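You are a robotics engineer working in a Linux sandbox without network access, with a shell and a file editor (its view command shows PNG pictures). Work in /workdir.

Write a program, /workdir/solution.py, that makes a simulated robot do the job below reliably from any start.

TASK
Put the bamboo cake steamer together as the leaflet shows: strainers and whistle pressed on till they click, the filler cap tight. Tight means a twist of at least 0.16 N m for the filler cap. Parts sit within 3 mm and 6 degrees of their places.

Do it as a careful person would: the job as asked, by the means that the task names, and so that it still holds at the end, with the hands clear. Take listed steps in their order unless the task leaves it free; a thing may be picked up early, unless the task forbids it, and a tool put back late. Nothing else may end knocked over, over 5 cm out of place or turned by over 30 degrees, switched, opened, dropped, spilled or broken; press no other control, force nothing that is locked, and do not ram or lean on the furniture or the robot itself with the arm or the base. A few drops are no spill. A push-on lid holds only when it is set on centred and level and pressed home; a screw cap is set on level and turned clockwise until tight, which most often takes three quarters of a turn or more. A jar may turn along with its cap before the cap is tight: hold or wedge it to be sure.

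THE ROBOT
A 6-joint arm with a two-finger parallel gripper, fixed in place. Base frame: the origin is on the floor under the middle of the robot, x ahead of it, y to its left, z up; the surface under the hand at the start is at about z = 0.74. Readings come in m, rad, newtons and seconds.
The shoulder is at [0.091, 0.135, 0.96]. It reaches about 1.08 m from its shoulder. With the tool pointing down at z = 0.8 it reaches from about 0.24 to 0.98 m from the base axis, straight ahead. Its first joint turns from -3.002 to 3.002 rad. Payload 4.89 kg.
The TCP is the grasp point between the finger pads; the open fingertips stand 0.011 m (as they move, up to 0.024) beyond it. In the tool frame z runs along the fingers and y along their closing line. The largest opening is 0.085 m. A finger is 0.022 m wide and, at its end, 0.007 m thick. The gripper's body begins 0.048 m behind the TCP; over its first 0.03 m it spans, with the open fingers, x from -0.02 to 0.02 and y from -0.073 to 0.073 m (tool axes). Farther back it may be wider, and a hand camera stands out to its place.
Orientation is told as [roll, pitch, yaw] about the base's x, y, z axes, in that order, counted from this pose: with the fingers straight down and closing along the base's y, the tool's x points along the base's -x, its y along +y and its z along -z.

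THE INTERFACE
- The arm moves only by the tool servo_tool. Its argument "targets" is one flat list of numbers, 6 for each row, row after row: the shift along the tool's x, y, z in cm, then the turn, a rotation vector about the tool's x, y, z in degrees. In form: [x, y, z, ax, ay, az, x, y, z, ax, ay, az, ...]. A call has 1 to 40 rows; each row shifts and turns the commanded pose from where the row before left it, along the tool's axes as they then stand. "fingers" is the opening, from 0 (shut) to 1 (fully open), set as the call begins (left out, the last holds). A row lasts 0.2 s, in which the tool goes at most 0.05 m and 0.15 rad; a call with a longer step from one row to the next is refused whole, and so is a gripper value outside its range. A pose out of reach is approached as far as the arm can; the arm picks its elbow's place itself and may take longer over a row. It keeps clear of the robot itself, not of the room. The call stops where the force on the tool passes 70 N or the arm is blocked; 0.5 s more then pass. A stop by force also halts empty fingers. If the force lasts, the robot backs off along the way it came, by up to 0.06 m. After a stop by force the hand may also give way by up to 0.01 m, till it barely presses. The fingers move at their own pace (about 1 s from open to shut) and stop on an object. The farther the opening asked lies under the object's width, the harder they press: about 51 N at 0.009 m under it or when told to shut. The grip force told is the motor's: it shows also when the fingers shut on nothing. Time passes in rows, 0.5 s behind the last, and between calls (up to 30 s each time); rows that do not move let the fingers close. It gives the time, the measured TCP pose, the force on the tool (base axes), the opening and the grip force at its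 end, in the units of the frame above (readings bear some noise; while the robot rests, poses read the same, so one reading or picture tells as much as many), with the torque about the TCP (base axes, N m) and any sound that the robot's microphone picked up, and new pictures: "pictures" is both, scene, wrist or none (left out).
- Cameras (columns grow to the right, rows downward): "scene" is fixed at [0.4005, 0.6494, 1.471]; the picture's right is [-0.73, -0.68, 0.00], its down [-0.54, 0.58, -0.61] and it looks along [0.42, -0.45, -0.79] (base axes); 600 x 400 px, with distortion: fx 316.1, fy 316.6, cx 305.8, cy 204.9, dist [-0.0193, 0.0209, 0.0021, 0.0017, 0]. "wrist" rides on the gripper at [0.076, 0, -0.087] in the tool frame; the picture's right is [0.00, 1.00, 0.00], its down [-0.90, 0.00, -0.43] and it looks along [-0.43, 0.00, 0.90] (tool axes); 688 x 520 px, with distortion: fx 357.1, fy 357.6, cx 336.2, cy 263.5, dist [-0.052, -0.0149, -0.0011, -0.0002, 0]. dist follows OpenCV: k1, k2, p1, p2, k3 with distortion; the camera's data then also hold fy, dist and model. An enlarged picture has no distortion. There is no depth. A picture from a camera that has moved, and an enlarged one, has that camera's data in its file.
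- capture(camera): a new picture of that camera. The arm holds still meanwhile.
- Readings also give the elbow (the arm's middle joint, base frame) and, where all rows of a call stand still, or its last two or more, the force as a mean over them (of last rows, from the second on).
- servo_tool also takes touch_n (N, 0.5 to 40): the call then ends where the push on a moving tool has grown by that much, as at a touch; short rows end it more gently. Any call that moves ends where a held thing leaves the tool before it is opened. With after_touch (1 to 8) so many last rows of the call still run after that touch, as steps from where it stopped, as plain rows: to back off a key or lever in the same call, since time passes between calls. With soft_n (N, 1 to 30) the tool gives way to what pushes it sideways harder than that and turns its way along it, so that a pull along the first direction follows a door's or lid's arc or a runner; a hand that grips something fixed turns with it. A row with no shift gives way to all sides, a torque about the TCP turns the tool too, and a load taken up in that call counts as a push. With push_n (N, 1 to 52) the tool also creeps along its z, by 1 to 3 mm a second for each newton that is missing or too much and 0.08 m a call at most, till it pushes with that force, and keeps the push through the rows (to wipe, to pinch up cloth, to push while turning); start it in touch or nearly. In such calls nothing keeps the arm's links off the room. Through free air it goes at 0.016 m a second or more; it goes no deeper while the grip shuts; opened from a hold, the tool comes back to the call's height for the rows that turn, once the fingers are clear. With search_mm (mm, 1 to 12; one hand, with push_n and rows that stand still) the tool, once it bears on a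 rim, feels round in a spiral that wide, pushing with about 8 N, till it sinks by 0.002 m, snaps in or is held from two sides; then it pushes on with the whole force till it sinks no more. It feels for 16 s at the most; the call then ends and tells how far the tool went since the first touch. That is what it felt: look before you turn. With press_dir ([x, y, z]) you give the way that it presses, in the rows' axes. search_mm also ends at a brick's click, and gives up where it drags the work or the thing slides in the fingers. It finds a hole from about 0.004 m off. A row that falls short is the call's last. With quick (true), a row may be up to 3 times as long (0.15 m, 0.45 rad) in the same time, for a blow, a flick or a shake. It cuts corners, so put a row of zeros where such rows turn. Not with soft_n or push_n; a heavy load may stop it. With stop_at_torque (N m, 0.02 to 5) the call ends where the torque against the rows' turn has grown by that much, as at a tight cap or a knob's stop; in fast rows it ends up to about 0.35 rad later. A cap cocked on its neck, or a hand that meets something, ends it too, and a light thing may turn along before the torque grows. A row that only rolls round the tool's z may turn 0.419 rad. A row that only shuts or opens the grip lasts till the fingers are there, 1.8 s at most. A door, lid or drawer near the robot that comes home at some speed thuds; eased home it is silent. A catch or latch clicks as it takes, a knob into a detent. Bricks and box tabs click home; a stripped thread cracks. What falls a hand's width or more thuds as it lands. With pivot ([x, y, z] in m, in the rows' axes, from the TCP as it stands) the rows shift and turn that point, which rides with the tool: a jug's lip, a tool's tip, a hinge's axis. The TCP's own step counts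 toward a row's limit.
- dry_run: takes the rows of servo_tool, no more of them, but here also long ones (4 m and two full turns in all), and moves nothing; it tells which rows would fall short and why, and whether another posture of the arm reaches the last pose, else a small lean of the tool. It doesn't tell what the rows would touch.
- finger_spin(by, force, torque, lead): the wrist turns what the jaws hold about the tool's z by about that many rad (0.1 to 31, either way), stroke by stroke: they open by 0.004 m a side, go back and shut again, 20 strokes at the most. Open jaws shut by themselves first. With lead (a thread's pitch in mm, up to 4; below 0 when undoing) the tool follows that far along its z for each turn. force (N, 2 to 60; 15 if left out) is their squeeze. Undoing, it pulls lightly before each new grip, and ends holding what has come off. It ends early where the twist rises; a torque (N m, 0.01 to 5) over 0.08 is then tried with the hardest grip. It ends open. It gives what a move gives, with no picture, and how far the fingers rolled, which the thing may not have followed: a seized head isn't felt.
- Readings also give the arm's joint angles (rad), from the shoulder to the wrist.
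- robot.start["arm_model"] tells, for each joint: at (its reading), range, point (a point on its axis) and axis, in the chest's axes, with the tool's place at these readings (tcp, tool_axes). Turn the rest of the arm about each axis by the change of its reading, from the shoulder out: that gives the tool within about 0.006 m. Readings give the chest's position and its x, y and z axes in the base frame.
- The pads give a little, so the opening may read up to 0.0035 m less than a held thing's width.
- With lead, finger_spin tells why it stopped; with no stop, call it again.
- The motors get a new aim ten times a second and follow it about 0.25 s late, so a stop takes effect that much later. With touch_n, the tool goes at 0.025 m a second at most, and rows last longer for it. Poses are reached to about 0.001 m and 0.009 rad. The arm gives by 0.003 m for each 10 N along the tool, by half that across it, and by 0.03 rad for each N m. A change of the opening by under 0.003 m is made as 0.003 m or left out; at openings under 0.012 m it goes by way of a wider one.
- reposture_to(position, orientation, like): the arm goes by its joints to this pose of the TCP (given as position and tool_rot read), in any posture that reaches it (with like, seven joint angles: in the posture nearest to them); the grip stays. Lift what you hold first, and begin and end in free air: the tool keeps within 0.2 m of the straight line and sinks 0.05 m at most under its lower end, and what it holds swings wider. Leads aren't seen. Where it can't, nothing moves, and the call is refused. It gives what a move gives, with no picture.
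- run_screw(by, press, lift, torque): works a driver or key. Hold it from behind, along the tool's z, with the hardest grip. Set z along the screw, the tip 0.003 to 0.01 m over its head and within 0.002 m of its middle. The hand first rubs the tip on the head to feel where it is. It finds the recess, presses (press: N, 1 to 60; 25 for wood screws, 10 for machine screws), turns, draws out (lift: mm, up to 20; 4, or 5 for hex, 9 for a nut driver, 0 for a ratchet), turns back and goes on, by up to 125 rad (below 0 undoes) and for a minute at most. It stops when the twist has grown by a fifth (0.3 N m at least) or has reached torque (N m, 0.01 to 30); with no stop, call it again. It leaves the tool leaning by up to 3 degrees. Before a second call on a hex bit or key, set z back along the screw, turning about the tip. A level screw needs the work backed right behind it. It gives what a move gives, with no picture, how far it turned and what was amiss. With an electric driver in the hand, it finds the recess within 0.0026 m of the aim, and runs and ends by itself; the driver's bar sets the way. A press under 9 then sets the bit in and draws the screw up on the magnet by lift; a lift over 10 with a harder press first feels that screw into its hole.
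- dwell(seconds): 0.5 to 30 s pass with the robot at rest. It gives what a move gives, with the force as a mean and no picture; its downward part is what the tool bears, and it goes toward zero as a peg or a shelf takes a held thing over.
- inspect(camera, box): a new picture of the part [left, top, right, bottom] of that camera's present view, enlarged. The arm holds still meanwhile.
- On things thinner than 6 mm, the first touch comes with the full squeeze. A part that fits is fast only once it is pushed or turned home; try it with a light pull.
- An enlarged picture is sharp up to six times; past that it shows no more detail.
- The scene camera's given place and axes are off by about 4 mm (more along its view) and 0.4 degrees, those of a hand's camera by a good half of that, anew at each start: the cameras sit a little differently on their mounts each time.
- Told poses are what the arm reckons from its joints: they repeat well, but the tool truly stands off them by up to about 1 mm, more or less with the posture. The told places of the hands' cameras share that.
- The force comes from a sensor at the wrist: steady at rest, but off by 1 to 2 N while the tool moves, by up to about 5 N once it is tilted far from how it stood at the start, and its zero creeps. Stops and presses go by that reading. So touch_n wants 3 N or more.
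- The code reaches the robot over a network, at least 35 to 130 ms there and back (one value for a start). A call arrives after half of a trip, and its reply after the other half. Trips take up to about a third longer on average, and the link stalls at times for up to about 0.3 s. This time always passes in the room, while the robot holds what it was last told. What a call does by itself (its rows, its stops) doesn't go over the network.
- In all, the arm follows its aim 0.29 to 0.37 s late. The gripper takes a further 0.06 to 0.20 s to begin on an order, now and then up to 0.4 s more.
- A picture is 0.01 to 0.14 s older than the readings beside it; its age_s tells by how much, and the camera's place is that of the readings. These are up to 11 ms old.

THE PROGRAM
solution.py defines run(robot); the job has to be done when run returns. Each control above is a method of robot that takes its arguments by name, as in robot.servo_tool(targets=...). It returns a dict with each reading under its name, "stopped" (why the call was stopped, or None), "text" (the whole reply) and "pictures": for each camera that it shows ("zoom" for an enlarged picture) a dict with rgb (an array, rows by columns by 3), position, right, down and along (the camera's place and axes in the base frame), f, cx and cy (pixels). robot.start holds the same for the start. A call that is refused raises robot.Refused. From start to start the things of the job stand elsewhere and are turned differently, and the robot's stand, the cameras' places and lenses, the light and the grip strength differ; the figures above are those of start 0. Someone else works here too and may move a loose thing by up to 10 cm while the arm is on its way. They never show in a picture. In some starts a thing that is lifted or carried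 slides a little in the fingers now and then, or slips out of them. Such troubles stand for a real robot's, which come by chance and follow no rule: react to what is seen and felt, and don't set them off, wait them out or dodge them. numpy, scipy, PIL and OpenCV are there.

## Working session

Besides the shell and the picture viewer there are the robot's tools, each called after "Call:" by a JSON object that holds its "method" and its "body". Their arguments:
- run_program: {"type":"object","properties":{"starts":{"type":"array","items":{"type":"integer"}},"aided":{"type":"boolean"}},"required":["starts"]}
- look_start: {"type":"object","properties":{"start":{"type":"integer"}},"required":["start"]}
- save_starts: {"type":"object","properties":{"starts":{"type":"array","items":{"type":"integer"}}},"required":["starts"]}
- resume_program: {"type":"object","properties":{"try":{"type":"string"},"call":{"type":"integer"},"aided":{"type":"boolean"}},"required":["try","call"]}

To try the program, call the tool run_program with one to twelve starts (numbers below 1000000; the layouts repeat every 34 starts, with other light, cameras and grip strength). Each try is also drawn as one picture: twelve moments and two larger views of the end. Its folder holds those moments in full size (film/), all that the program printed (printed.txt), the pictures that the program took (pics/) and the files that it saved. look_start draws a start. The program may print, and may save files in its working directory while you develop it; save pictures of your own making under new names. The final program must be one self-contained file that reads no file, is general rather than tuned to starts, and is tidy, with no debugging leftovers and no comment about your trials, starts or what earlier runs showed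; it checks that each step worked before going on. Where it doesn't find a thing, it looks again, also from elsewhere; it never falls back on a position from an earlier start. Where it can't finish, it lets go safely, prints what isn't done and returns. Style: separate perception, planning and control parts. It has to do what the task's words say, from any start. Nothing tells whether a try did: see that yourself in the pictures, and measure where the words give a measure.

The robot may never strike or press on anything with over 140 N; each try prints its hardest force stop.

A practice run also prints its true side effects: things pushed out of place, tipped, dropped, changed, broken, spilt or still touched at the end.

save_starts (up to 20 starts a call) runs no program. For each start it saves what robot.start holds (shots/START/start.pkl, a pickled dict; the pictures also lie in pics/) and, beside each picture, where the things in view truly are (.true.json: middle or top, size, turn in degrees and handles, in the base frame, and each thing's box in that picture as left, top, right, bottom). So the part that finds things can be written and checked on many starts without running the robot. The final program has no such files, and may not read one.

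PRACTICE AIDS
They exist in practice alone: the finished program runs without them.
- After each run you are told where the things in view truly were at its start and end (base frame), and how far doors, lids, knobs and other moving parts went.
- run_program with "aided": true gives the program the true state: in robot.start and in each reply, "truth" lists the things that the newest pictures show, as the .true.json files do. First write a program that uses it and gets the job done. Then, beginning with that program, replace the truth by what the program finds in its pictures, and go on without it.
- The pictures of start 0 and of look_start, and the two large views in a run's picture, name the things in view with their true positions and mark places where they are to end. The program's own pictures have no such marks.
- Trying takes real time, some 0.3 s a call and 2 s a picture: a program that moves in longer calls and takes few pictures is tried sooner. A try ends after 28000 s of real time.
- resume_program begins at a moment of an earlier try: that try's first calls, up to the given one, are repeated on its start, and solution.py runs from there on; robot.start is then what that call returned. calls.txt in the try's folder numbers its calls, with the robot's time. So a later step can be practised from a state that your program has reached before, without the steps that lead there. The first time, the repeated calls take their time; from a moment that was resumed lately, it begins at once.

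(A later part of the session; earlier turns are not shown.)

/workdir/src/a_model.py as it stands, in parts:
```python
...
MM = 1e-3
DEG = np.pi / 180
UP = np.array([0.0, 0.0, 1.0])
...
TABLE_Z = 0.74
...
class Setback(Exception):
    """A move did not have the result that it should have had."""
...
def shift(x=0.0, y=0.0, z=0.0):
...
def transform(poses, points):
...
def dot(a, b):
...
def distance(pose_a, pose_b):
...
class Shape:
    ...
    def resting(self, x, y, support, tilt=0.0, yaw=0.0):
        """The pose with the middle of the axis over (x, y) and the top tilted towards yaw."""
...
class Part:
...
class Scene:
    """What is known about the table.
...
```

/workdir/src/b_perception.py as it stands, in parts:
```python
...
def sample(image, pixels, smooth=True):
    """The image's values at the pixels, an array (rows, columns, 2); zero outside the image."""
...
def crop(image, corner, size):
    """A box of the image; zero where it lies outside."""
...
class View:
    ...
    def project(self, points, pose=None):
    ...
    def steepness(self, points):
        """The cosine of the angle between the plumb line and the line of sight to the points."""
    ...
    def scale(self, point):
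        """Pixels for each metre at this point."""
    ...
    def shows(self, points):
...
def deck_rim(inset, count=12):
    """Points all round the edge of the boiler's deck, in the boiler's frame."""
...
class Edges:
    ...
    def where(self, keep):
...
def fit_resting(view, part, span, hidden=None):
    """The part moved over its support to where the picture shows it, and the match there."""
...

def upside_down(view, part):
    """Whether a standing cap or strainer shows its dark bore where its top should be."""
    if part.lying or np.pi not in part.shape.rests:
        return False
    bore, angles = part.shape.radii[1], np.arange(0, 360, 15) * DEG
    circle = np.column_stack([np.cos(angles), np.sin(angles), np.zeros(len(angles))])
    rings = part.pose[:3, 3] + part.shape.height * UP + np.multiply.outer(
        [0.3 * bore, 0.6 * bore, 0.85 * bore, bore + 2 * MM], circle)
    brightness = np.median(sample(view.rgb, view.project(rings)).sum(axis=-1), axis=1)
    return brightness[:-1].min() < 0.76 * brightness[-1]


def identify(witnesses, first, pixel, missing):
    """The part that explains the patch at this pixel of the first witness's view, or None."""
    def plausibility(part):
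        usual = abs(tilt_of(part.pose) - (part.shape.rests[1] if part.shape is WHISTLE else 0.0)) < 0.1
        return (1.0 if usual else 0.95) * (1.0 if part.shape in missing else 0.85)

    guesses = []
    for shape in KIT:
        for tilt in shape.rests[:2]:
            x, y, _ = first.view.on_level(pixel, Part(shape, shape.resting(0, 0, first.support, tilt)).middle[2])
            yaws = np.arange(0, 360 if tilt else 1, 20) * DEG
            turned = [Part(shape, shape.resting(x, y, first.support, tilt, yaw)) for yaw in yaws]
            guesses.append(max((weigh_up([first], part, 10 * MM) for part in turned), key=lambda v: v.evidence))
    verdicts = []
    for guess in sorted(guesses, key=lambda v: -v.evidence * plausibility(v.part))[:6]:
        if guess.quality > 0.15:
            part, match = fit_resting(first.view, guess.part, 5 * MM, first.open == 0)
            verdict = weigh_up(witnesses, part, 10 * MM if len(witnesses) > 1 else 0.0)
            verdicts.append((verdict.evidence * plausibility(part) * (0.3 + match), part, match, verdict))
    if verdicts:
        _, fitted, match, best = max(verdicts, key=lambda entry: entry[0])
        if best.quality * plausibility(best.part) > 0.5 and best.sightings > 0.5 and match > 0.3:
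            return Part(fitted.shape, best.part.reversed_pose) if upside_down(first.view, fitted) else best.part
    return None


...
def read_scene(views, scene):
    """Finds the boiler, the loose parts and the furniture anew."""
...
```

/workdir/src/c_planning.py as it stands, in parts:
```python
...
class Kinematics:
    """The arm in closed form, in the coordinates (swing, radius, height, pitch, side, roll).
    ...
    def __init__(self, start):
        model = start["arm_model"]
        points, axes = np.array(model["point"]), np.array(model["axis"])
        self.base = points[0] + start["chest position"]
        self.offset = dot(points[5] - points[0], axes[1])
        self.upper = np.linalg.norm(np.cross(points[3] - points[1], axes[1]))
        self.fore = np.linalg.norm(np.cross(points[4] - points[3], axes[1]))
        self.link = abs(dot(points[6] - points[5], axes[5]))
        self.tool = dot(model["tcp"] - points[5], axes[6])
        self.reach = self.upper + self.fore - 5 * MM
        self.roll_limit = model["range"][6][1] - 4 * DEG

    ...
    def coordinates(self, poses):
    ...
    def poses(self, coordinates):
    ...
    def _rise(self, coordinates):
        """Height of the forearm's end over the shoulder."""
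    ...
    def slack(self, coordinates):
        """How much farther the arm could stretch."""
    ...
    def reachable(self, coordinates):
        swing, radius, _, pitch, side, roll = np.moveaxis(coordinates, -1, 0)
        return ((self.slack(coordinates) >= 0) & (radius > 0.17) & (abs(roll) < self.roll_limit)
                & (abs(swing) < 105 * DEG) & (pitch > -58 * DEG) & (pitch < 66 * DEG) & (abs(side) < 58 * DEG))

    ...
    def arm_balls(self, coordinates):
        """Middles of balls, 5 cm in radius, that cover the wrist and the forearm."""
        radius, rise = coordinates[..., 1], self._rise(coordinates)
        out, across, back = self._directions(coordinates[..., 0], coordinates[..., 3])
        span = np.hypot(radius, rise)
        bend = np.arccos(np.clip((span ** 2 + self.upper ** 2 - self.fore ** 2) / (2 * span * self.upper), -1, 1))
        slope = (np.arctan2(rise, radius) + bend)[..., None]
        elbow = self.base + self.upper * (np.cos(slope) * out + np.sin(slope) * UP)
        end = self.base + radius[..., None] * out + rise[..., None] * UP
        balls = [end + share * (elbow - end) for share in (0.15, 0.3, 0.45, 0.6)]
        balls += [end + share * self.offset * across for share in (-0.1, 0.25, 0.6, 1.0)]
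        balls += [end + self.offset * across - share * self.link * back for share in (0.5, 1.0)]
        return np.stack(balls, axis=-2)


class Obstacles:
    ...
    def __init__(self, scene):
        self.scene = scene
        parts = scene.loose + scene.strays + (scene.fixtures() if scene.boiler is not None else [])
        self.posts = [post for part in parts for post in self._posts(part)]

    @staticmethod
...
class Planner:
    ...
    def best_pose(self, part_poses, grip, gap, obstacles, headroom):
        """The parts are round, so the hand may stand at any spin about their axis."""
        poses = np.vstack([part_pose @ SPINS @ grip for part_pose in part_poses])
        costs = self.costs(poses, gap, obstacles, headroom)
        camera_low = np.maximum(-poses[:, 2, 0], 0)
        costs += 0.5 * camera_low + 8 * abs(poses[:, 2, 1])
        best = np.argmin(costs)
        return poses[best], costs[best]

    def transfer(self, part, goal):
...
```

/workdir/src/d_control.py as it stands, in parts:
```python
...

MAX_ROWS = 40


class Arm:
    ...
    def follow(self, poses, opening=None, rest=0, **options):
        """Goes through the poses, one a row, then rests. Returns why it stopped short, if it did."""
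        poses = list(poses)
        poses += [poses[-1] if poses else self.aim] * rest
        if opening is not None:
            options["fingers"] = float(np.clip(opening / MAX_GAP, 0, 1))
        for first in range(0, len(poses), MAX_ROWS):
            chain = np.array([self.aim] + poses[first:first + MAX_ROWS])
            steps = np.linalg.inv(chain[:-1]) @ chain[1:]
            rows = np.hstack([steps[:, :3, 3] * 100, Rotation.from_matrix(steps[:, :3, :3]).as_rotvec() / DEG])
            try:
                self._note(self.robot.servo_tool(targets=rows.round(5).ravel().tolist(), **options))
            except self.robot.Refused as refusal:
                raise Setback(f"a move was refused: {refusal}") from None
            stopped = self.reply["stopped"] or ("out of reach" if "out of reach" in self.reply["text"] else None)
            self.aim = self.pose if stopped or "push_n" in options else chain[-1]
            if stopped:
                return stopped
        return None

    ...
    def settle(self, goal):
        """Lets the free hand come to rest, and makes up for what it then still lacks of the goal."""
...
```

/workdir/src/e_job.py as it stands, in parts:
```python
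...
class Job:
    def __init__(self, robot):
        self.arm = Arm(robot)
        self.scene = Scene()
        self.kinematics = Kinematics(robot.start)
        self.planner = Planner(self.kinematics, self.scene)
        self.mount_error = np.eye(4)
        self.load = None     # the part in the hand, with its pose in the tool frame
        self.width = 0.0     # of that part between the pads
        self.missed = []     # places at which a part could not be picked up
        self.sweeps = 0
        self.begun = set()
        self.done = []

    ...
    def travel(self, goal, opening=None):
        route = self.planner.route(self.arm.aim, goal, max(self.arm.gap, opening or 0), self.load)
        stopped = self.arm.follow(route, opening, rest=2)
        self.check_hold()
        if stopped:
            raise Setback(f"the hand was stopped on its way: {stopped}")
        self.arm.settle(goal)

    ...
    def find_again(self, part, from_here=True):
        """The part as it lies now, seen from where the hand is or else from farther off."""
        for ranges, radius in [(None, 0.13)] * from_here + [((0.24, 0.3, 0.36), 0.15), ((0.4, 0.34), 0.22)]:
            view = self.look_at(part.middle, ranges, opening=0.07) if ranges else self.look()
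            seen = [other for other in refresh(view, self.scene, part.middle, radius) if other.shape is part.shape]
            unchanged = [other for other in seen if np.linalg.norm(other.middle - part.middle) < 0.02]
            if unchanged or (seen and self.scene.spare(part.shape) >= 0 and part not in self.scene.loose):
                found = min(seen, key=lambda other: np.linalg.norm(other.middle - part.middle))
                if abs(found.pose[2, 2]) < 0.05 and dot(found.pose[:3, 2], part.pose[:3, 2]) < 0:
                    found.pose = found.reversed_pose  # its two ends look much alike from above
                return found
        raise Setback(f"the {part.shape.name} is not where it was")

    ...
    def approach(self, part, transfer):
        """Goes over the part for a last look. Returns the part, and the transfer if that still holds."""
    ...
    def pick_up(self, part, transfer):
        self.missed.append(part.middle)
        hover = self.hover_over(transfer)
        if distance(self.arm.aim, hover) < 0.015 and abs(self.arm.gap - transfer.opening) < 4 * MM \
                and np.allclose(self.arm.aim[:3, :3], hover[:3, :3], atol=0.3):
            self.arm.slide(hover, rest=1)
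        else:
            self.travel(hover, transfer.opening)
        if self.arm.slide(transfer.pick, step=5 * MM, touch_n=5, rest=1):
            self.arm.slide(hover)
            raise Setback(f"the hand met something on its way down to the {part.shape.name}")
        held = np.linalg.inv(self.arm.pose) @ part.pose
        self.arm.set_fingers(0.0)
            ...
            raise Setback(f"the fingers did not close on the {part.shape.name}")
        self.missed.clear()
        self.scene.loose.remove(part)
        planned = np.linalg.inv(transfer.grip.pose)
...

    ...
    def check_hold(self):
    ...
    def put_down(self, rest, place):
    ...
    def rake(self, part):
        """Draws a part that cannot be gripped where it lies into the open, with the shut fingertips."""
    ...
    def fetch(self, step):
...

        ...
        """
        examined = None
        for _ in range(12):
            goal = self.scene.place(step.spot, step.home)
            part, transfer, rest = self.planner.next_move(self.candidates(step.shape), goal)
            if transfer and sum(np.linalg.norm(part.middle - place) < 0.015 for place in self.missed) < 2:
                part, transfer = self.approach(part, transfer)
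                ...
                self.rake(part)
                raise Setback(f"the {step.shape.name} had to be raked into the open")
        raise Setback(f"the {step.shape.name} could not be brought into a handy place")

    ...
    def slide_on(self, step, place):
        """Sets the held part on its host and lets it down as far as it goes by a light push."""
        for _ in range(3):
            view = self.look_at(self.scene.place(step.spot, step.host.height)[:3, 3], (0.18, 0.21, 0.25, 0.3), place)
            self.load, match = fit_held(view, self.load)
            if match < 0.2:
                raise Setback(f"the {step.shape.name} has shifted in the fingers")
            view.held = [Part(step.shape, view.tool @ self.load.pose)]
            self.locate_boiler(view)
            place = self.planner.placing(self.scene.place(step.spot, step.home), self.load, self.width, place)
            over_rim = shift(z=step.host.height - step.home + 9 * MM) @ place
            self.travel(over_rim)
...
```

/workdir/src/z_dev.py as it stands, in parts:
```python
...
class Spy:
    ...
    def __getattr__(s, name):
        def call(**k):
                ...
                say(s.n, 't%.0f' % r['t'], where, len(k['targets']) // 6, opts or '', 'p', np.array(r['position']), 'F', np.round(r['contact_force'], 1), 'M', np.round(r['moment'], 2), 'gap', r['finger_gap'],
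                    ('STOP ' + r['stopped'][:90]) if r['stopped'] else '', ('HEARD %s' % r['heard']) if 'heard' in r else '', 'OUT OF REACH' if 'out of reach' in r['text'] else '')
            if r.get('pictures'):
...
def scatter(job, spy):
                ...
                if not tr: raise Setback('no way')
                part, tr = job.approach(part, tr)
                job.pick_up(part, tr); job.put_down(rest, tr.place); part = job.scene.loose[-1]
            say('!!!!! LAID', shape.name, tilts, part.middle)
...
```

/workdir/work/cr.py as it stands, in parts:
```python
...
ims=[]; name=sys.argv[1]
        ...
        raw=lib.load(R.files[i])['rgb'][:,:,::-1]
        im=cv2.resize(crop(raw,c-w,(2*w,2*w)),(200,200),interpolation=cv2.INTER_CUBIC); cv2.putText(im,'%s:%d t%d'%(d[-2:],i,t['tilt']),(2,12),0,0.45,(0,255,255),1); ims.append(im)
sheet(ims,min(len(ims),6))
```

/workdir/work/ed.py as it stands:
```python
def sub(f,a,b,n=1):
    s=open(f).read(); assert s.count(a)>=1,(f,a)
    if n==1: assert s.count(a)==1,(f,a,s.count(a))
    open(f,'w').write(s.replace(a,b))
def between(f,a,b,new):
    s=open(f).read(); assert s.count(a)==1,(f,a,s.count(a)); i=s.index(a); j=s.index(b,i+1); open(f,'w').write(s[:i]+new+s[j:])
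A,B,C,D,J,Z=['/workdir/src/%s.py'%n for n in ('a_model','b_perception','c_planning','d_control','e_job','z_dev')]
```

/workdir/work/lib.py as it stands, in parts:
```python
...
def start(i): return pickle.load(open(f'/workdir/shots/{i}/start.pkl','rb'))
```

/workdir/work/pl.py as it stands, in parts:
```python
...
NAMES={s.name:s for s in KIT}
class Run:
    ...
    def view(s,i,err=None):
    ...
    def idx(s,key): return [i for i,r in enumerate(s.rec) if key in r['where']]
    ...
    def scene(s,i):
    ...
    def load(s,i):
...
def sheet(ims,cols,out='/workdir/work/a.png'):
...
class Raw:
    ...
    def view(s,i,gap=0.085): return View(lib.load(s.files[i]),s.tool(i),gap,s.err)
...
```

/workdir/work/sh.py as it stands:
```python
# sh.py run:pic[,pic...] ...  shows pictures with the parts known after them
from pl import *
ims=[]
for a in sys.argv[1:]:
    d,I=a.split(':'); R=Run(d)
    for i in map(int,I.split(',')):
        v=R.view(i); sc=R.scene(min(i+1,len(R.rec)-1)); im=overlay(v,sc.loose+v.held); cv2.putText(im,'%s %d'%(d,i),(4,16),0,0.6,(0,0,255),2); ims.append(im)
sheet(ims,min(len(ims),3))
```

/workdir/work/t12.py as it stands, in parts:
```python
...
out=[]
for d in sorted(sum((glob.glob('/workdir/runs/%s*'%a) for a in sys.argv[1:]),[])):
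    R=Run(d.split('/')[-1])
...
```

```bash
cd /workdir/work; cat > t15.py <<'EOF'
from pl import *
for d,i,z in (('016_start116',112,0.775),('016_start117',51,0.7855),('016_start118',107,0.8223),('016_start118',151,0.7872)):
    R=Run(d); T=R.rec[i]['tool'].copy(); T[2,3]=z; k=Kinematics(lib.start(int(d[9:])%34)); c=k.coordinates(T)
    print(d,'swing %.0f r %.3f z %.3f pitch %.0f side %.0f roll %.0f'%tuple(c/[DEG,1,1,DEG,DEG,DEG]),'slack %.3f'%k.slack(c),'base',k.base); print(k.arm_balls(c)[[0,1,4,7,8,9]])
k=Kinematics(lib.start(0)); print(vars(k)); m=lib.start(0)['arm_model']
for a,r,p,x in zip(m['at'],m['range'],m['point'],m['axis']): print(a,r,p,x)
print(m['tcp'])
EOF
python3 t15.py; grep -h -n "OUT OF REACH\|blocked" ../runs/01[246]*/log.txt | cut -c1-140
```

```text
016_start116 swing -61 r 0.241 z 0.775 pitch 26 side 51 roll 122 slack 0.553 base [0.06 0.   0.96]
[[ 0.1831 -0.2193  0.9241]
 [ 0.188  -0.2281  0.9821]
 [ 0.1665 -0.2171  0.8662]
 [ 0.2951 -0.1449  0.8662]
 [ 0.317  -0.184   0.8883]
 [ 0.339  -0.2231  0.9105]]
016_start117 swing -10 r 0.297 z 0.785 pitch 59 side -17 roll -170 slack 0.484 base [ 0.0602 -0.0001  0.9601]
[[ 0.3598 -0.0534  0.8792]
 [ 0.3666 -0.0546  0.9376]
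 [ 0.3506 -0.0654  0.8208]
 [ 0.3764  0.0798  0.8208]
 [ 0.4021  0.0752  0.8635]
 [ 0.4278  0.0707  0.9061]]
016_start118 swing -61 r 0.203 z 0.822 pitch 40 side 49 roll 138 slack 0.593 base [0.06   0.0001 0.9601]
[[ 0.1653 -0.191   0.9359]
 [ 0.1726 -0.2041  0.9928]
 [ 0.1464 -0.1844  0.8791]
 [ 0.2755 -0.1133  0.8791]
 [ 0.294  -0.1468  0.9112]
 [ 0.3125 -0.1804  0.9433]]
016_start118 swing 50 r 0.483 z 0.787 pitch 58 side 18 roll 169 slack 0.310 base [0.06   0.0001 0.9601]
[[0.3603 0.3535 0.8787]
 [0.3479 0.3388 0.9343]
 [0.3829 0.3594 0.8232]
 [0.2706 0.4548 0.8232]
 [0.2876 0.4749 0.8657]
 [0.3047 0.4949 0.9082]]
{'base': array([ 0.0602, -0.0002,  0.9599]), 'offset': np.float64(0.13401902), 'upper': np.float64(0.4250212404662117), 'fore': np.float64(0.39203341941671255), 'link': np.float64(0.09993437000000002), 'tool': np.float64(0.24207491), 'reach': np.float64(0.8120546598829242), 'roll_limit': 2.984516829920227}
-0.22375 [-2.96706, 2.96706] [0.06, 0.0, 0.0] [0.0, 0.0, 1.0]
0.02356 [-1.65806, 1.95477] [0.0906, 0.1346, 0.0] [0.2218, 0.9751, 0.0]
0.0 [0.0, 0.0] [0.0906, 0.1346, 0.0] [0.0, 0.0, 0.0]
1.83172 [0.03491, 2.86234] [0.0713, 0.0046, 0.4249] [0.2218, 0.9751, 0.0]
1.85302 [-1.15192, 4.76475] [0.4382, -0.0789, 0.3149] [-0.2218, -0.9751, 0.0]
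1.57132 [-2.96706, 2.96706] [0.4664, 0.045, 0.3149] [-0.9751, 0.2218, 0.0023]
-0.22253 [-3.05433, 3.05433] [0.5636, 0.0228, 0.2146] [-0.0023, 0.0001, -1.0]
[0.5633, 0.0228, 0.0726]
104:97 t228 slide<settle<travel<go_high<sweep<survey 2  p [ 0.604  -0.4594  1.1607] F [ 0.  -0.7 -0.4] M [0.1  0.01 0.01] gap 0.058   OUT OF
106:99 t230 slide<settle<travel<go_high<sweep<survey 2  p [ 0.6039 -0.4593  1.1598] F [-0.2  0.   0. ] M [ 0.02 -0.03  0.  ] gap 0.058   OUT
108:101 t232 slide<settle<travel<go_high<sweep<survey 2  p [ 0.6038 -0.4594  1.1598] F [0.1 0.  0.4] M [0.   0.01 0.  ] gap 0.058   OUT OF R
110:103 t233 slide<settle<travel<go_high<sweep<survey 2  p [ 0.6039 -0.4594  1.1598] F [ 0.5 -0.1  0.1] M [0.03 0.08 0.  ] gap 0.058   OUT O
119:112 t249 travel<sweep<survey 14  p [ 0.0029 -0.5891  1.1614] F [ 0.6  0.1 -0.1] M [0.01 0.09 0.02] gap 0.0853   OUT OF REACH
122:115 t252 slide<settle<travel<sweep<survey 10  p [ 0.0034 -0.5892  1.1614] F [ 0.5 -0.6  0.2] M [0.1  0.09 0.02] gap 0.0853   OUT OF REAC
124:117 t253 slide<settle<travel<sweep<survey 10  p [ 0.0034 -0.5892  1.1614] F [ 0.7 -0.4 -0.1] M [0.07 0.11 0.03] gap 0.0853   OUT OF REAC
126:119 t255 slide<settle<travel<sweep<survey 10  p [ 0.0034 -0.5892  1.1614] F [ 0.9 -0.2  0. ] M [0.04 0.13 0.02] gap 0.0853   OUT OF REAC
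131:123 t260 slide<settle<travel<go_high<sweep<survey 11  p [-0.012  -0.6298  1.1613] F [ 1.1 -0.2  0.4] M [0.05 0.16 0.  ] gap 0.0853   OUT
133:125 t262 slide<settle<travel<go_high<sweep<survey 11  p [-0.012  -0.6298  1.1613] F [0.3 0.  0.3] M [0.03 0.06 0.  ] gap 0.0853   OUT OF
135:127 t264 slide<settle<travel<go_high<sweep<survey 11  p [-0.012  -0.6298  1.1613] F [0.5 0.4 0.2] M [-0.03  0.08  0.  ] gap 0.0853   OUT
137:129 t265 slide<settle<travel<go_high<sweep<survey 11  p [-0.012  -0.6298  1.1613] F [0.6 0.1 0.1] M [0.   0.09 0.01] gap 0.0853   OUT OF
142:133 t269 slide<settle<travel<go_high<sweep<survey 11  p [-0.012  -0.6298  1.1613] F [0.4 0.4 0.2] M [-0.04  0.06 -0.01] gap 0.0853   OUT
144:135 t271 slide<settle<travel<go_high<sweep<survey 11  p [-0.012  -0.6298  1.1613] F [0.7 0.2 0.4] M [-0.01  0.11  0.01] gap 0.0853   OUT
146:137 t272 slide<settle<travel<go_high<sweep<survey 11  p [-0.012  -0.6298  1.1613] F [ 0.7  0.  -0.1] M [0.01 0.1  0.  ] gap 0.0853   OUT
148:139 t274 slide<settle<travel<go_high<sweep<survey 11  p [-0.012  -0.6298  1.1613] F [0.4 0.  0. ] M [0.03 0.07 0.01] gap 0.0853   OUT OF
153:143 t278 slide<settle<travel<go_high<sweep<survey 11  p [-0.012  -0.6298  1.1613] F [ 0.7 -0.3  0.3] M [0.06 0.11 0.  ] gap 0.0853   OUT
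155:145 t280 slide<settle<travel<go_high<sweep<survey 11  p [-0.012  -0.6298  1.1613] F [0.5 0.2 0.3] M [-0.01  0.08  0.  ] gap 0.0853   OUT
157:147 t282 slide<settle<travel<go_high<sweep<survey 11  p [-0.012  -0.6298  1.1613] F [ 0.8 -0.4  0.1] M [0.08 0.13 0.  ] gap 0.0853   OUT
159:149 t283 slide<settle<travel<go_high<sweep<survey 11  p [-0.012  -0.6298  1.1613] F [0.7 0.1 0.5] M [0.   0.11 0.01] gap 0.0853   OUT OF
164:153 t287 slide<settle<travel<go_high<sweep<survey 11  p [-0.012  -0.6298  1.1613] F [0.6 0.1 0.1] M [0.01 0.09 0.  ] gap 0.0853   OUT OF
166:155 t289 slide<settle<travel<go_high<sweep<survey 11  p [-0.012  -0.6298  1.1613] F [0.4 0.1 0.2] M [0.01 0.08 0.  ] gap 0.0853   OUT OF
168:157 t291 slide<settle<travel<go_high<sweep<survey 11  p [-0.012  -0.6298  1.1613] F [ 0.7 -0.2  0. ] M [0.05 0.1  0.  ] gap 0.0853   OUT
170:159 t292 slide<settle<travel<go_high<sweep<survey 11  p [-0.012  -0.6298  1.1613] F [0.8 0.2 0.1] M [-0.01  0.12  0.  ] gap 0.0853   OUT
175:163 t296 slide<settle<travel<go_high<sweep<survey 11  p [-0.012  -0.6298  1.1613] F [ 0.7 -0.1  0. ] M [0.04 0.11 0.  ] gap 0.0853   OUT
177:165 t298 slide<settle<travel<go_high<sweep<survey 11  p [-0.012  -0.6298  1.1613] F [ 0.7 -0.1  0.3] M [0.03 0.11 0.  ] gap 0.0853   OUT
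179:167 t300 slide<settle<travel<go_high<sweep<survey 11  p [-0.012  -0.6298  1.1613] F [0.8 0.1 0.4] M [0.01 0.12 0.  ] gap 0.0853   OUT OF
181:169 t302 slide<settle<travel<go_high<sweep<survey 11  p [-0.012  -0.6298  1.1613] F [ 0.7 -0.3  0.2] M [0.06 0.11 0.  ] gap 0.0853   OUT
186:173 t306 slide<settle<travel<go_high 11  p [-0.012  -0.6298  1.1613] F [ 0.7 -0.1  0.1] M [0.04 0.11 0.  ] gap 0.0853   OUT OF REACH
188:175 t307 slide<settle<travel<go_high 11  p [-0.012  -0.6298  1.1613] F [0.5 0.1 0.1] M [ 0.    0.09 -0.01] gap 0.0853   OUT OF REACH
190:177 t309 slide<settle<travel<go_high 11  p [-0.012  -0.6298  1.1613] F [0.5 0.3 0.1] M [-0.03  0.08  0.  ] gap 0.0853   OUT OF REACH
192:179 t311 slide<settle<travel<go_high 11  p [-0.012  -0.6298  1.1613] F [0.5 0.1 0.4] M [0.01 0.08 0.01] gap 0.0853   OUT OF REACH
523:443 t1064 slide<travel<look_at<slide_on 2  p [0.7946 0.5222 0.9476] F [ 0.3 -1.1 -0.3] M [ 0.19 -0.01 -0.01] gap 0.0413   OUT OF REACH
59:55 t130 slide<travel<look_at<slide_on 3  p [0.7456 0.6322 0.8945] F [ 0.4 -0.2  0. ] M [0.02 0.07 0.02] gap 0.0336   OUT OF REACH
127:120 t290 travel<approach<scatter 40 {'fingers': 0.588} p [0.6418 0.7082 0.863 ] F [0.7 2.8 1.2] M [-0.11  0.25 -0.36] gap 0.0504   OUT O
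50:47 t125 travel<approach<scatter 15 {'fingers': 0.635} p [0.6925 0.6937 0.8555] F [-0.3 -0.7  1. ] M [0.14 0.07 0.12] gap 0.0544   OUT OF 
764:655 t1648 slide<pick_up<fetch 20 {'touch_n': 5} p [ 0.5383 -0.1873  0.775 ] F [-0.7 -0.1  1.1] M [0.02 0.07 0.05] gap 0.0629   OUT OF RE
839:718 t1764 slide<pick_up<fetch 20 {'touch_n': 5} p [ 0.5391 -0.1877  0.7744] F [-0.4 -0.4  1.4] M [0.03 0.12 0.09] gap 0.0629   OUT OF RE
989:844 t2015 slide<pick_up<fetch 20 {'touch_n': 5} p [ 0.544  -0.2214  0.7784] F [-0.3 -0.5  1.3] M [0.07 0.13 0.1 ] gap 0.0629   OUT OF RE
1063:906 t2126 slide<pick_up<fetch 20 {'touch_n': 5} p [ 0.5445 -0.2216  0.7798] F [-0.3  0.   1.7] M [0.04 0.18 0.05] gap 0.0629   OUT OF R
269:250 t596 slide<pick_up<fetch 20 {'touch_n': 5} p [ 0.6116 -0.0344  0.7855] F [-0.4  1.1 -2.6] M [-0.26 -0.32 -0.11] gap 0.0544 STOP stop
348:321 t760 slide<pick_up<fetch 20 {'touch_n': 5} p [ 0.6123 -0.0344  0.7744] F [-0.3  1.2 -2.1] M [-0.23 -0.25 -0.12] gap 0.0544 STOP stop
630:566 t1277 slide<pick_up<fetch 20 {'touch_n': 5} p [ 0.522  -0.1782  0.8223] F [ 3.1  0.8 -3. ] M [-0.11 -0.17 -0.18] gap 0.0503   OUT OF
895:790 t1809 slide<pick_up<fetch 20 {'touch_n': 5} p [0.3737 0.6955 0.7872] F [ 4.7 -1.9 -3.4] M [0.54 0.2  0.67] gap 0.0604 STOP stopped i
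963:846 t1913 slide<pick_up<fetch 20 {'touch_n': 5} p [0.3746 0.6957 0.7868] F [ 4.  -2.3 -3.8] M [0.6  0.12 0.6 ] gap 0.0632 STOP stopped i
1099:958 t2129 slide<pick_up<fetch 20 {'touch_n': 5} p [0.3617 0.6667 0.7851] F [ 4.  -0.9 -3.2] M [0.44 0.16 0.55] gap 0.0632 STOP stopped 
```

```bash
cd /workdir/work; cat cr.py; cat > cr2.py <<'EOF'
# cr2.py name tiltmin tiltmax runs... : crops of true parts in close looks
from pl import *
name,lo,hi=sys.argv[1],float(sys.argv[2]),float(sys.argv[3]); key=sys.argv[4]; ims=[]
for d in sorted(sum((glob.glob('/workdir/runs/%s*'%a) for a in sys.argv[5:]),[])):
    R=Run(d.split('/')[-1]); n=0
    for i in R.idx(key):
        c=[t for t in R.rec[i]['truth'] if t['name']==name and lo<=t['tilt']<=hi]
        if not c: continue
        v=R.view(i)
        for t in c:
            m=np.array(t['centre'])
            if v.shows(m)[0] and np.linalg.norm(m-v.eye)<0.3 and v.steepness(m)>0.6 and n<5:
                px=v.project(m); r=int(0.028*v.scale(m)); im=cv2.resize(crop(lib.load(R.files[i])['rgb'][:,:,::-1].copy(),(int(px[0])-r,int(px[1])-r),(2*r,2*r)),(170,170),interpolation=cv2.INTER_CUBIC)
                cv2.putText(im,'%s:%d t%d'%(d[-3:],i,t['tilt']),(2,12),0,0.45,(255,255,255),1); ims.append(im); n+=1
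sheet(ims[:48],8)
EOF
python3 cr2.py "brass strainer" 80 180 find_again 016; cp a.png b.png; python3 sh.py 016_start119:53 016_start117:1,2
```

```text
# cr.py name run:pic,pic ...  crops round the true place of the named part
from pl import *
ims=[]; name=sys.argv[1]
for a in sys.argv[2:]:
    d,I=a.split(':'); R=Run(d)
    for i in map(int,I.split(',')):
        v=R.view(i); T=[t for t in R.rec[i]['truth'] if name in t['name']]
        if not T: continue
        t=max(T,key=lambda t:(t['tilt']>10,-np.linalg.norm(np.array(t['centre'])-v.tool[:3,3]))); c=v.project(np.array(t['centre'])); w=int(v.scale(np.array(t['centre']))*0.04)
        raw=lib.load(R.files[i])['rgb'][:,:,::-1]
        im=cv2.resize(crop(raw,c-w,(2*w,2*w)),(200,200),interpolation=cv2.INTER_CUBIC); cv2.putText(im,'%s:%d t%d'%(d[-2:],i,t['tilt']),(2,12),0,0.45,(0,255,255),1); ims.append(im)
sheet(ims,min(len(ims),6))
```

View /workdir/work/b.png

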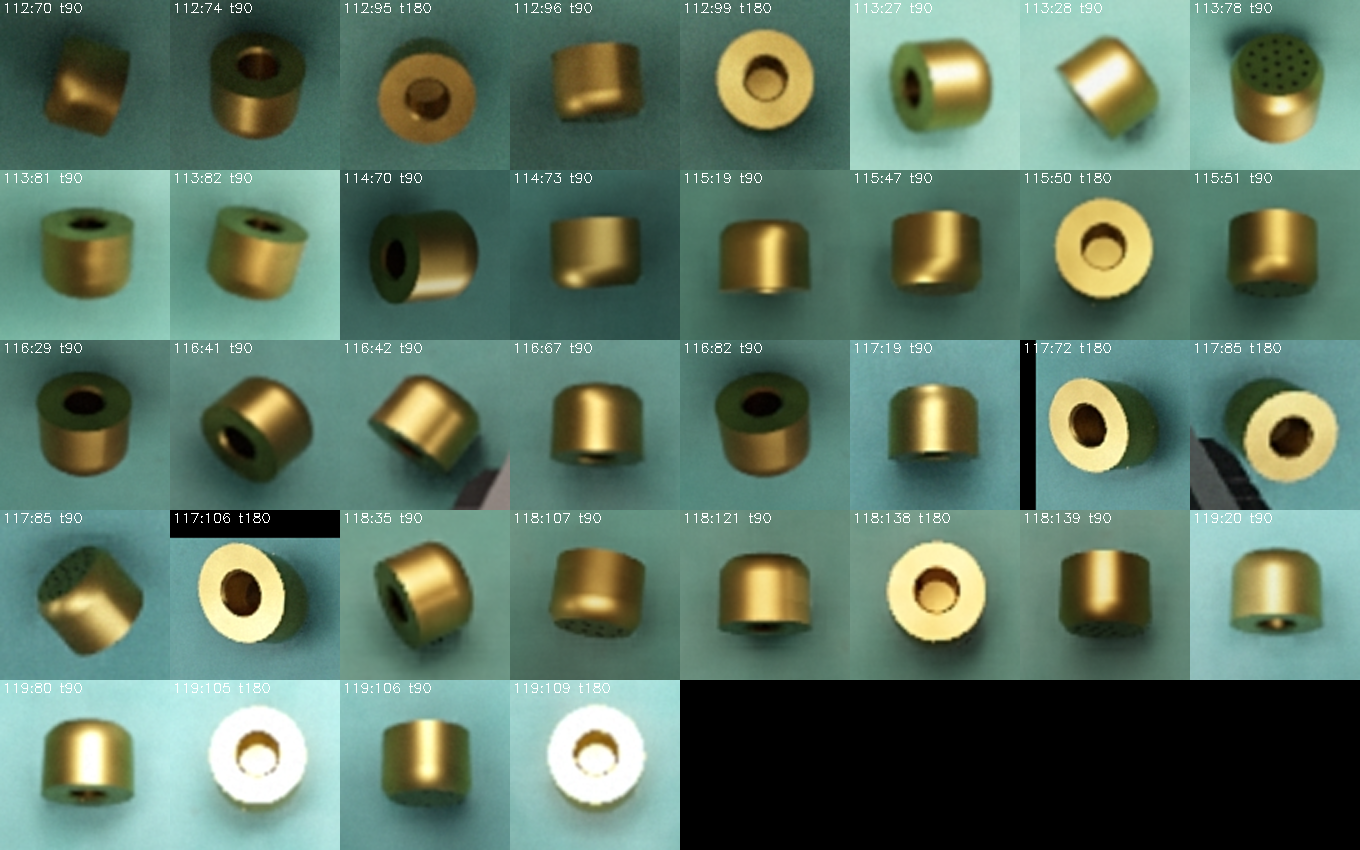

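View /workdir/work/a.png

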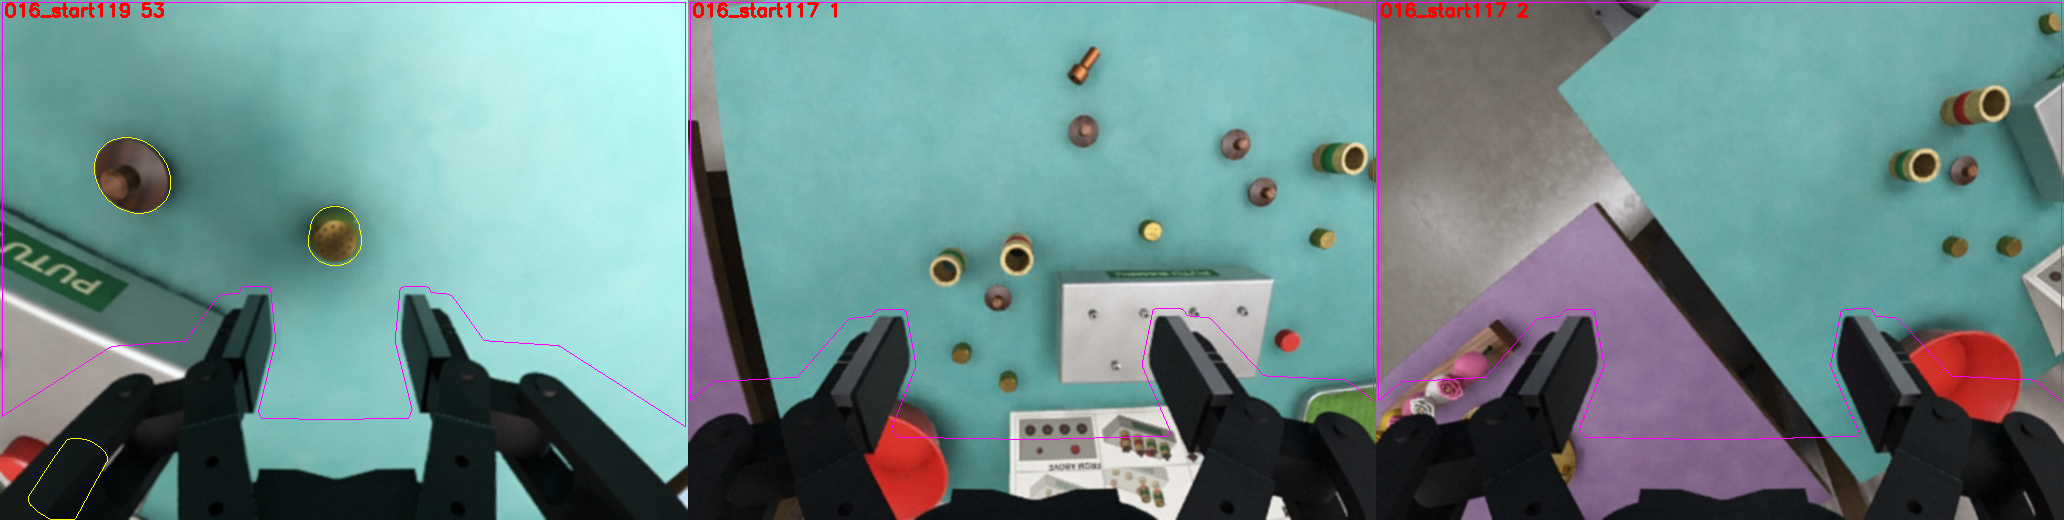

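```bash
cd /workdir/work; cat > t16.py <<'EOF'
from pl import *
def bore_step(view, shape, face):
    """face: pose whose origin is the middle of an end face"""
    ang=np.arange(0,360,10)*DEG; circle=np.column_stack([np.cos(ang),np.sin(ang),0*ang]); b=shape.radii[1]
    rings=np.multiply.outer([b-1.6*MM,b-0.8*MM,b+1.0*MM,b+1.8*MM],circle)
    br=sample(view.rgb,view.project(transform(face,rings.reshape(-1,3))).reshape(4,-1,2)).sum(-1)+15
    ratio=br[:2].mean(0)/br[2:].mean(0)
    half=np.array([np.percentile(np.roll(ratio,-k)[:14],75) for k in range(36)])
    return half.min()
out=[]
for d in sorted(glob.glob('/workdir/runs/016*')+glob.glob('/workdir/runs/014*')):
    R=Run(d.split('/')[-1])
    for i in R.idx('find_again')+R.idx('survey')[::4]:
        c=[t for t in R.rec[i]['truth'] if t['name'] in ('brass strainer','filler cap') and t['centre'][2]<0.77 and min(t['tilt'],180-t['tilt'])<3]
        if not c: continue
        v=R.view(i)
        for t in c:
            m=np.array(t['centre']); s=NAMES[t['name']]
            if v.shows(m+np.array([[0,0,0],[.02,0,0],[-.02,0,0],[0,.02,0],[0,-.02,0]])).all() and v.steepness(m)>0.7:
                p,match=fit_resting(v,Part(s,s.resting(m[0],m[1],TABLE_Z)),4*MM)
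                if match>0.3: out.append((s.name,t['tilt']>90,np.linalg.norm(m-v.eye)<0.3,bore_step(v,s,p.pose@shift(z=s.height)),upside_down(v,p),d[-3:],i))
for n in ('brass strainer','filler cap'):
  for near in (True,False):
    for inv in (False,True):
        a=[o for o in out if o[:3]==(n,inv,near)]; x=np.array([o[3] for o in a])
        if len(a): print(n,'near' if near else 'far','inv' if inv else 'up',len(a),np.percentile(x,[0,2,10,50,90,98,100]).round(2),'old says inv %.2f'%np.mean([o[4] for o in a]))
print([t for t in R.rec[-30]['truth'] if 'tilt' in t][:1])
EOF
timeout 500 python3 t16.py
```

```text
brass strainer near up 79 [0.85 0.9  0.94 0.98 1.01 1.02 1.09] old says inv 0.01
brass strainer near inv 11 [0.3  0.3  0.32 0.38 0.75 0.8  0.82] old says inv 1.00
brass strainer far up 351 [0.93 0.95 0.96 0.99 1.01 1.02 1.04] old says inv 0.00
brass strainer far inv 21 [0.52 0.52 0.64 0.69 0.74 0.8  0.83] old says inv 0.76
filler cap near up 15 [0.96 0.96 0.98 1.04 1.06 1.07 1.07] old says inv 0.00
filler cap near inv 35 [0.37 0.41 0.45 0.59 0.73 0.74 0.76] old says inv 1.00
filler cap far up 23 [0.9  0.9  0.93 1.01 1.06 1.08 1.09] old says inv 0.00
filler cap far inv 49 [0.5  0.51 0.55 0.74 0.84 0.93 0.93] old says inv 0.80
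[{'name': 'putu boiler', 'centre': [0.765, 0.291, 0.779], 'size': [0.3, 0.16, 0.078], 'yaw': -90.0, 'tilt': 0, 'foot_top_z': [0.74, 0.818]}]
```

```bash
cd /workdir/work; cat > t17.py <<'EOF'
from pl import *
def bore_step(view, shape, face):
    ang=np.arange(0,360,10)*DEG; circle=np.column_stack([np.cos(ang),np.sin(ang),0*ang]); b=shape.radii[1]
    rings=np.multiply.outer(b+np.array([-1.6,-1.0,-0.4,0.9,1.5,2.1])*MM,circle)
    br=sample(view.rgb,view.project(transform(face,rings.reshape(-1,3))).reshape(6,-1,2)).sum(-1)+15
    ratio=br[:3].min(0)/br[3:].mean(0)
    return np.array([np.percentile(np.roll(ratio,-k)[:14],80) for k in range(36)]).min()
ims=[]; out=[]
for d in sorted(glob.glob('/workdir/runs/016*')):
    R=Run(d.split('/')[-1]); n=0
    for i in R.idx('find_again'):
        c=[t for t in R.rec[i]['truth'] if t['name'] in ('brass strainer','filler cap') and t['centre'][2]<0.77]
        if not c: continue
        v=R.view(i)
        for t in c:
            m=np.array(t['centre']); s=NAMES[t['name']]
            if not(v.shows(m+np.array([[0,0,0],[.02,0,0],[-.02,0,0],[0,.02,0],[0,-.02,0]])).all() and v.steepness(m)>0.7 and np.linalg.norm(m-v.eye)<0.3): continue
            if abs(t['tilt']-90)>5:
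                p,match=fit_resting(v,Part(s,s.resting(m[0],m[1],TABLE_Z)),4*MM); out.append((s.name,t['tilt']>90,bore_step(v,s,p.pose@shift(z=s.height)))); continue
            if n>=6: continue
            p,m1=max((fit_resting(v,Part(s,s.resting(m[0],m[1],TABLE_Z,90*DEG,y*DEG)),3*MM) for y in range(0,360,20)),key=lambda r:r[1])
            q,m2=fit_resting(v,Part(s,p.reversed_pose),2*MM)
            px=v.project(m); r=int(0.028*v.scale(m)); im=cv2.resize(crop(lib.load(R.files[i])['rgb'][:,:,::-1].copy(),(int(px[0])-r,int(px[1])-r),(2*r,2*r)),(170,170),interpolation=cv2.INTER_CUBIC)
            f=(v.project(p.pose[:3,3])-px)*85/r+85; cv2.circle(im,(int(f[0]),int(f[1])),4,(255,0,255),-1)
            cv2.putText(im,'%.2f %.2f'%(m1,m2),(2,14),0,0.55,(255,255,255),1); ims.append(im); n+=1
sheet(ims[:48],8)
for n in ('brass strainer','filler cap'):
    for inv in (False,True): print(n,inv,np.sort([o[2] for o in out if o[:2]==(n,inv)])[[0,1,2,-3,-2,-1]].round(2))
EOF
timeout 500 python3 t17.py
```

```text
brass strainer False [0.87 0.88 0.9  1.04 1.05 1.09]
brass strainer True [0.22 0.25 0.25 0.49 0.64 0.7 ]
filler cap False [1.05 1.05 1.06 1.07 1.07 1.09]
filler cap True [0.28 0.35 0.36 0.61 0.66 0.68]
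```

View /workdir/work/a.png

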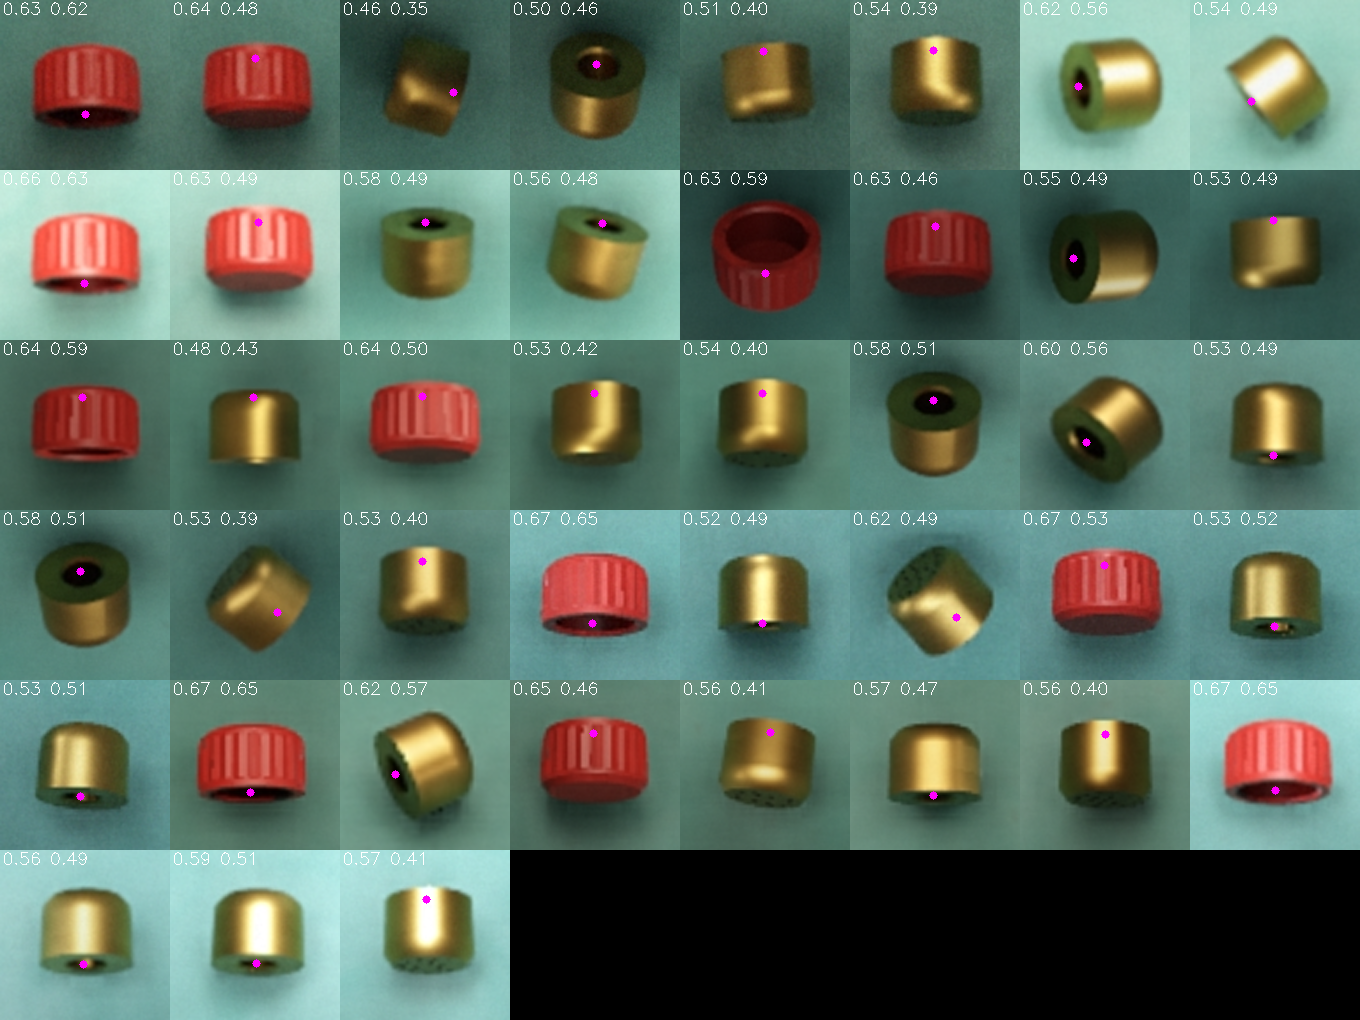

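```bash
cd /workdir/work; cat > e7.py <<'EOF'
from ed import *
between(B,"def upside_down(view, part):","def identify(",'''def upside_down(view, part):
    """Whether a standing cap or strainer shows the dark wall of its bore where its top should be."""
    if part.lying or np.pi not in part.shape.rests:
        return False
    angles = np.arange(0, 360, 10) * DEG
    circle = np.column_stack([np.cos(angles), np.sin(angles), np.zeros(len(angles))])
    radii = part.shape.radii[1] + np.array([-1.6, -1.0, -0.4, 0.9, 1.5, 2.1]) * MM
    rings = part.pose[:3, 3] + part.shape.height * UP + np.multiply.outer(radii, circle)
    brightness = sample(view.rgb, view.project(rings)).sum(axis=-1) + 15
    steps = brightness[:3].min(axis=0) / brightness[3:].mean(axis=0)
    return min(np.percentile(np.roll(steps, start)[:14], 80) for start in range(len(steps))) < 0.79


def right_way_round(view, part, believed_axis):
    """The pose of a part that may lie on its side; its two ends differ only in their edges."""
    def merit(pose):
        foot_in_sight = np.clip(dot(pose[:3, 2], part.middle - view.eye) / 0.03, -1, 1)
        _, match = fit_resting(view, Part(part.shape, pose), 2 * MM)
        return match + 0.035 * foot_in_sight + 0.008 * dot(pose[:3, 2], believed_axis)

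    if abs(part.pose[2, 2]) > 0.05:
        return part.pose
    if part.shape.reversible:
        return part.pose if dot(part.pose[:3, 2], believed_axis) > 0 else part.reversed_pose
    return max((part.pose, part.reversed_pose), key=merit)


''')
sub(J,"""                if abs(found.pose[2, 2]) < 0.05 and dot(found.pose[:3, 2], part.pose[:3, 2]) < 0:
                    found.pose = found.reversed_pose  # its two ends look much alike from above
""","""                found.pose = right_way_round(view, found, part.pose[:3, 2])
""")
sub(C,"self.reach = self.upper + self.fore - 5 * MM","self.reach = self.upper + self.fore - 11 * MM")
sub(C,"""        return ((self.slack(coordinates) >= 0) & (radius > 0.17) & (abs(roll) < self.roll_limit)
""","""        clear_of_stand = radius > np.where(self._rise(coordinates) > 0.02, 0.17, 0.28)
        return ((self.slack(coordinates) >= 0) & clear_of_stand & (abs(roll) < self.roll_limit)
""")
sub(C,"for share in (0.5, 1.0)]\n        return np.stack(balls","for share in (-0.6, 0.5, 1.0)]\n        return np.stack(balls")
# grips that failed are shunned
sub(C,"""        self.scene = scene

    def _balls""","""        self.scene = scene
        self.failures = []   # poses of the tool in which a part could not be picked up

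    def _balls""")
sub(C,"""        costs += 0.5 * camera_low + 8 * abs(poses[:, 2, 1])
""","""        costs += 0.5 * camera_low + 8 * abs(poses[:, 2, 1])
        for failure in self.failures:
            costs += 6 * (abs(poses - failure) < [0.4, 0.4, 0.4, 0.03]).all(axis=(1, 2))
""")
sub(J,"        self.missed = []     # places at which a part could not be picked up\n","")
sub(J,"        self.missed.append(part.middle)\n","")
sub(J,"        self.missed.clear()\n        self.scene.loose.remove(part)","        self.planner.failures.clear()\n        self.scene.loose.remove(part)")
between(J,"            if transfer and sum(np.linalg","                raise Setback(f\"the {step.shape.name} had to be raked",'''            if transfer and sum(distance(transfer.pick, pose) < 0.04 for pose in failures) < 3:
                failures.append(transfer.pick)  # till it has worked
                part, transfer = self.approach(part, transfer)
                if transfer is None:
                    failures.pop()
                    continue
                self.pick_up(part, transfer)
                if rest is None:
                    return transfer.place
                self.put_down(rest, transfer.place)
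            elif part is not examined:
                examined = self.find_again(part, from_here=False)
            else:
                failures.clear()
                self.rake(part)
''')
sub(J,"        examined = None\n","        examined, failures = None, self.planner.failures\n")
between(J,"        route = self.planner.route(self.arm.aim","        self.arm.settle(goal)",'''        for _ in range(3):
            route = self.planner.route(self.arm.aim, goal, max(self.arm.gap, opening or 0), self.load)
            stopped = self.arm.follow(route, opening, rest=2)
            self.check_hold()
            if stopped not in (None, FELL_SHORT):
                raise Setback(f"the hand was stopped on its way: {stopped}")
            if not stopped or distance(self.arm.pose, goal) < 0.01:
                break
''')
sub(D,'''("out of reach" if "out of reach" in self.reply["text"] else None)''','''(FELL_SHORT if FELL_SHORT in self.reply["text"] else None)''')
sub(D,"MAX_ROWS = 40\n",'MAX_ROWS = 40\nFELL_SHORT = "out of reach"\n')
sub(Z,"('STOP ' + r['stopped'][:90])","('STOP ' + r['stopped'][:200])")
sub(Z,"'OUT OF REACH' if 'out of reach' in r['text'] else ''","'OUT OF REACH ' + r['text'][:300].replace('\\n', ' ') if 'out of reach' in r['text'] else ''")
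sub(Z,"                part, tr = job.approach(part, tr)\n","                part, tr = job.approach(part, tr); tr = tr or job.planner.transfer(part, rest)\n")
EOF
python3 e7.py; cat > t18.py <<'EOF'
from pl import *
ims=[]
for d in ('016_start117','014_start30','014_start33','016_start118'):
    R=Run(d); sc=Scene(); first=[i for i in R.idx('survey') if i<R.idx('find_again')[0]]; read_scene([R.view(i) for i in first],sc)
    f=sc.floor_plan; im=np.zeros(f.furniture.shape+(3,),np.uint8); im[f._to_edge>0]=(90,160,90); im[f.furniture]=(0,0,200)
    px=lambda m:(int((m[1]+1.2)/0.004),int((m[0]+.1)/0.004))
    for p in sc.loose: cv2.circle(im,px(p.middle),4,(255,255,255),-1)
    cv2.polylines(im,[np.array([px(m) for m in transform(sc.boiler,deck_rim(0))])],True,(200,200,200))
    for c in cv2.findContours(np.uint8(f.furniture), cv2.RETR_LIST, cv2.CHAIN_APPROX_NONE)[0]:
        for q in cv2.approxPolyDP(c,2.5,True)[:,0]: cv2.circle(im,tuple(map(int,q)),2,(0,255,255),-1)
    if f.leaflet is not None: cv2.line(im,px(f.leaflet[0]),px(f.leaflet[1]),(255,0,0),2)
    ims.append(cv2.resize(im[::-1,::-1][30:300,30:420],None,fx=1.6,fy=1.6))
sheet(ims,2)
EOF
python3 t18.py
```

```text
(no output)
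```

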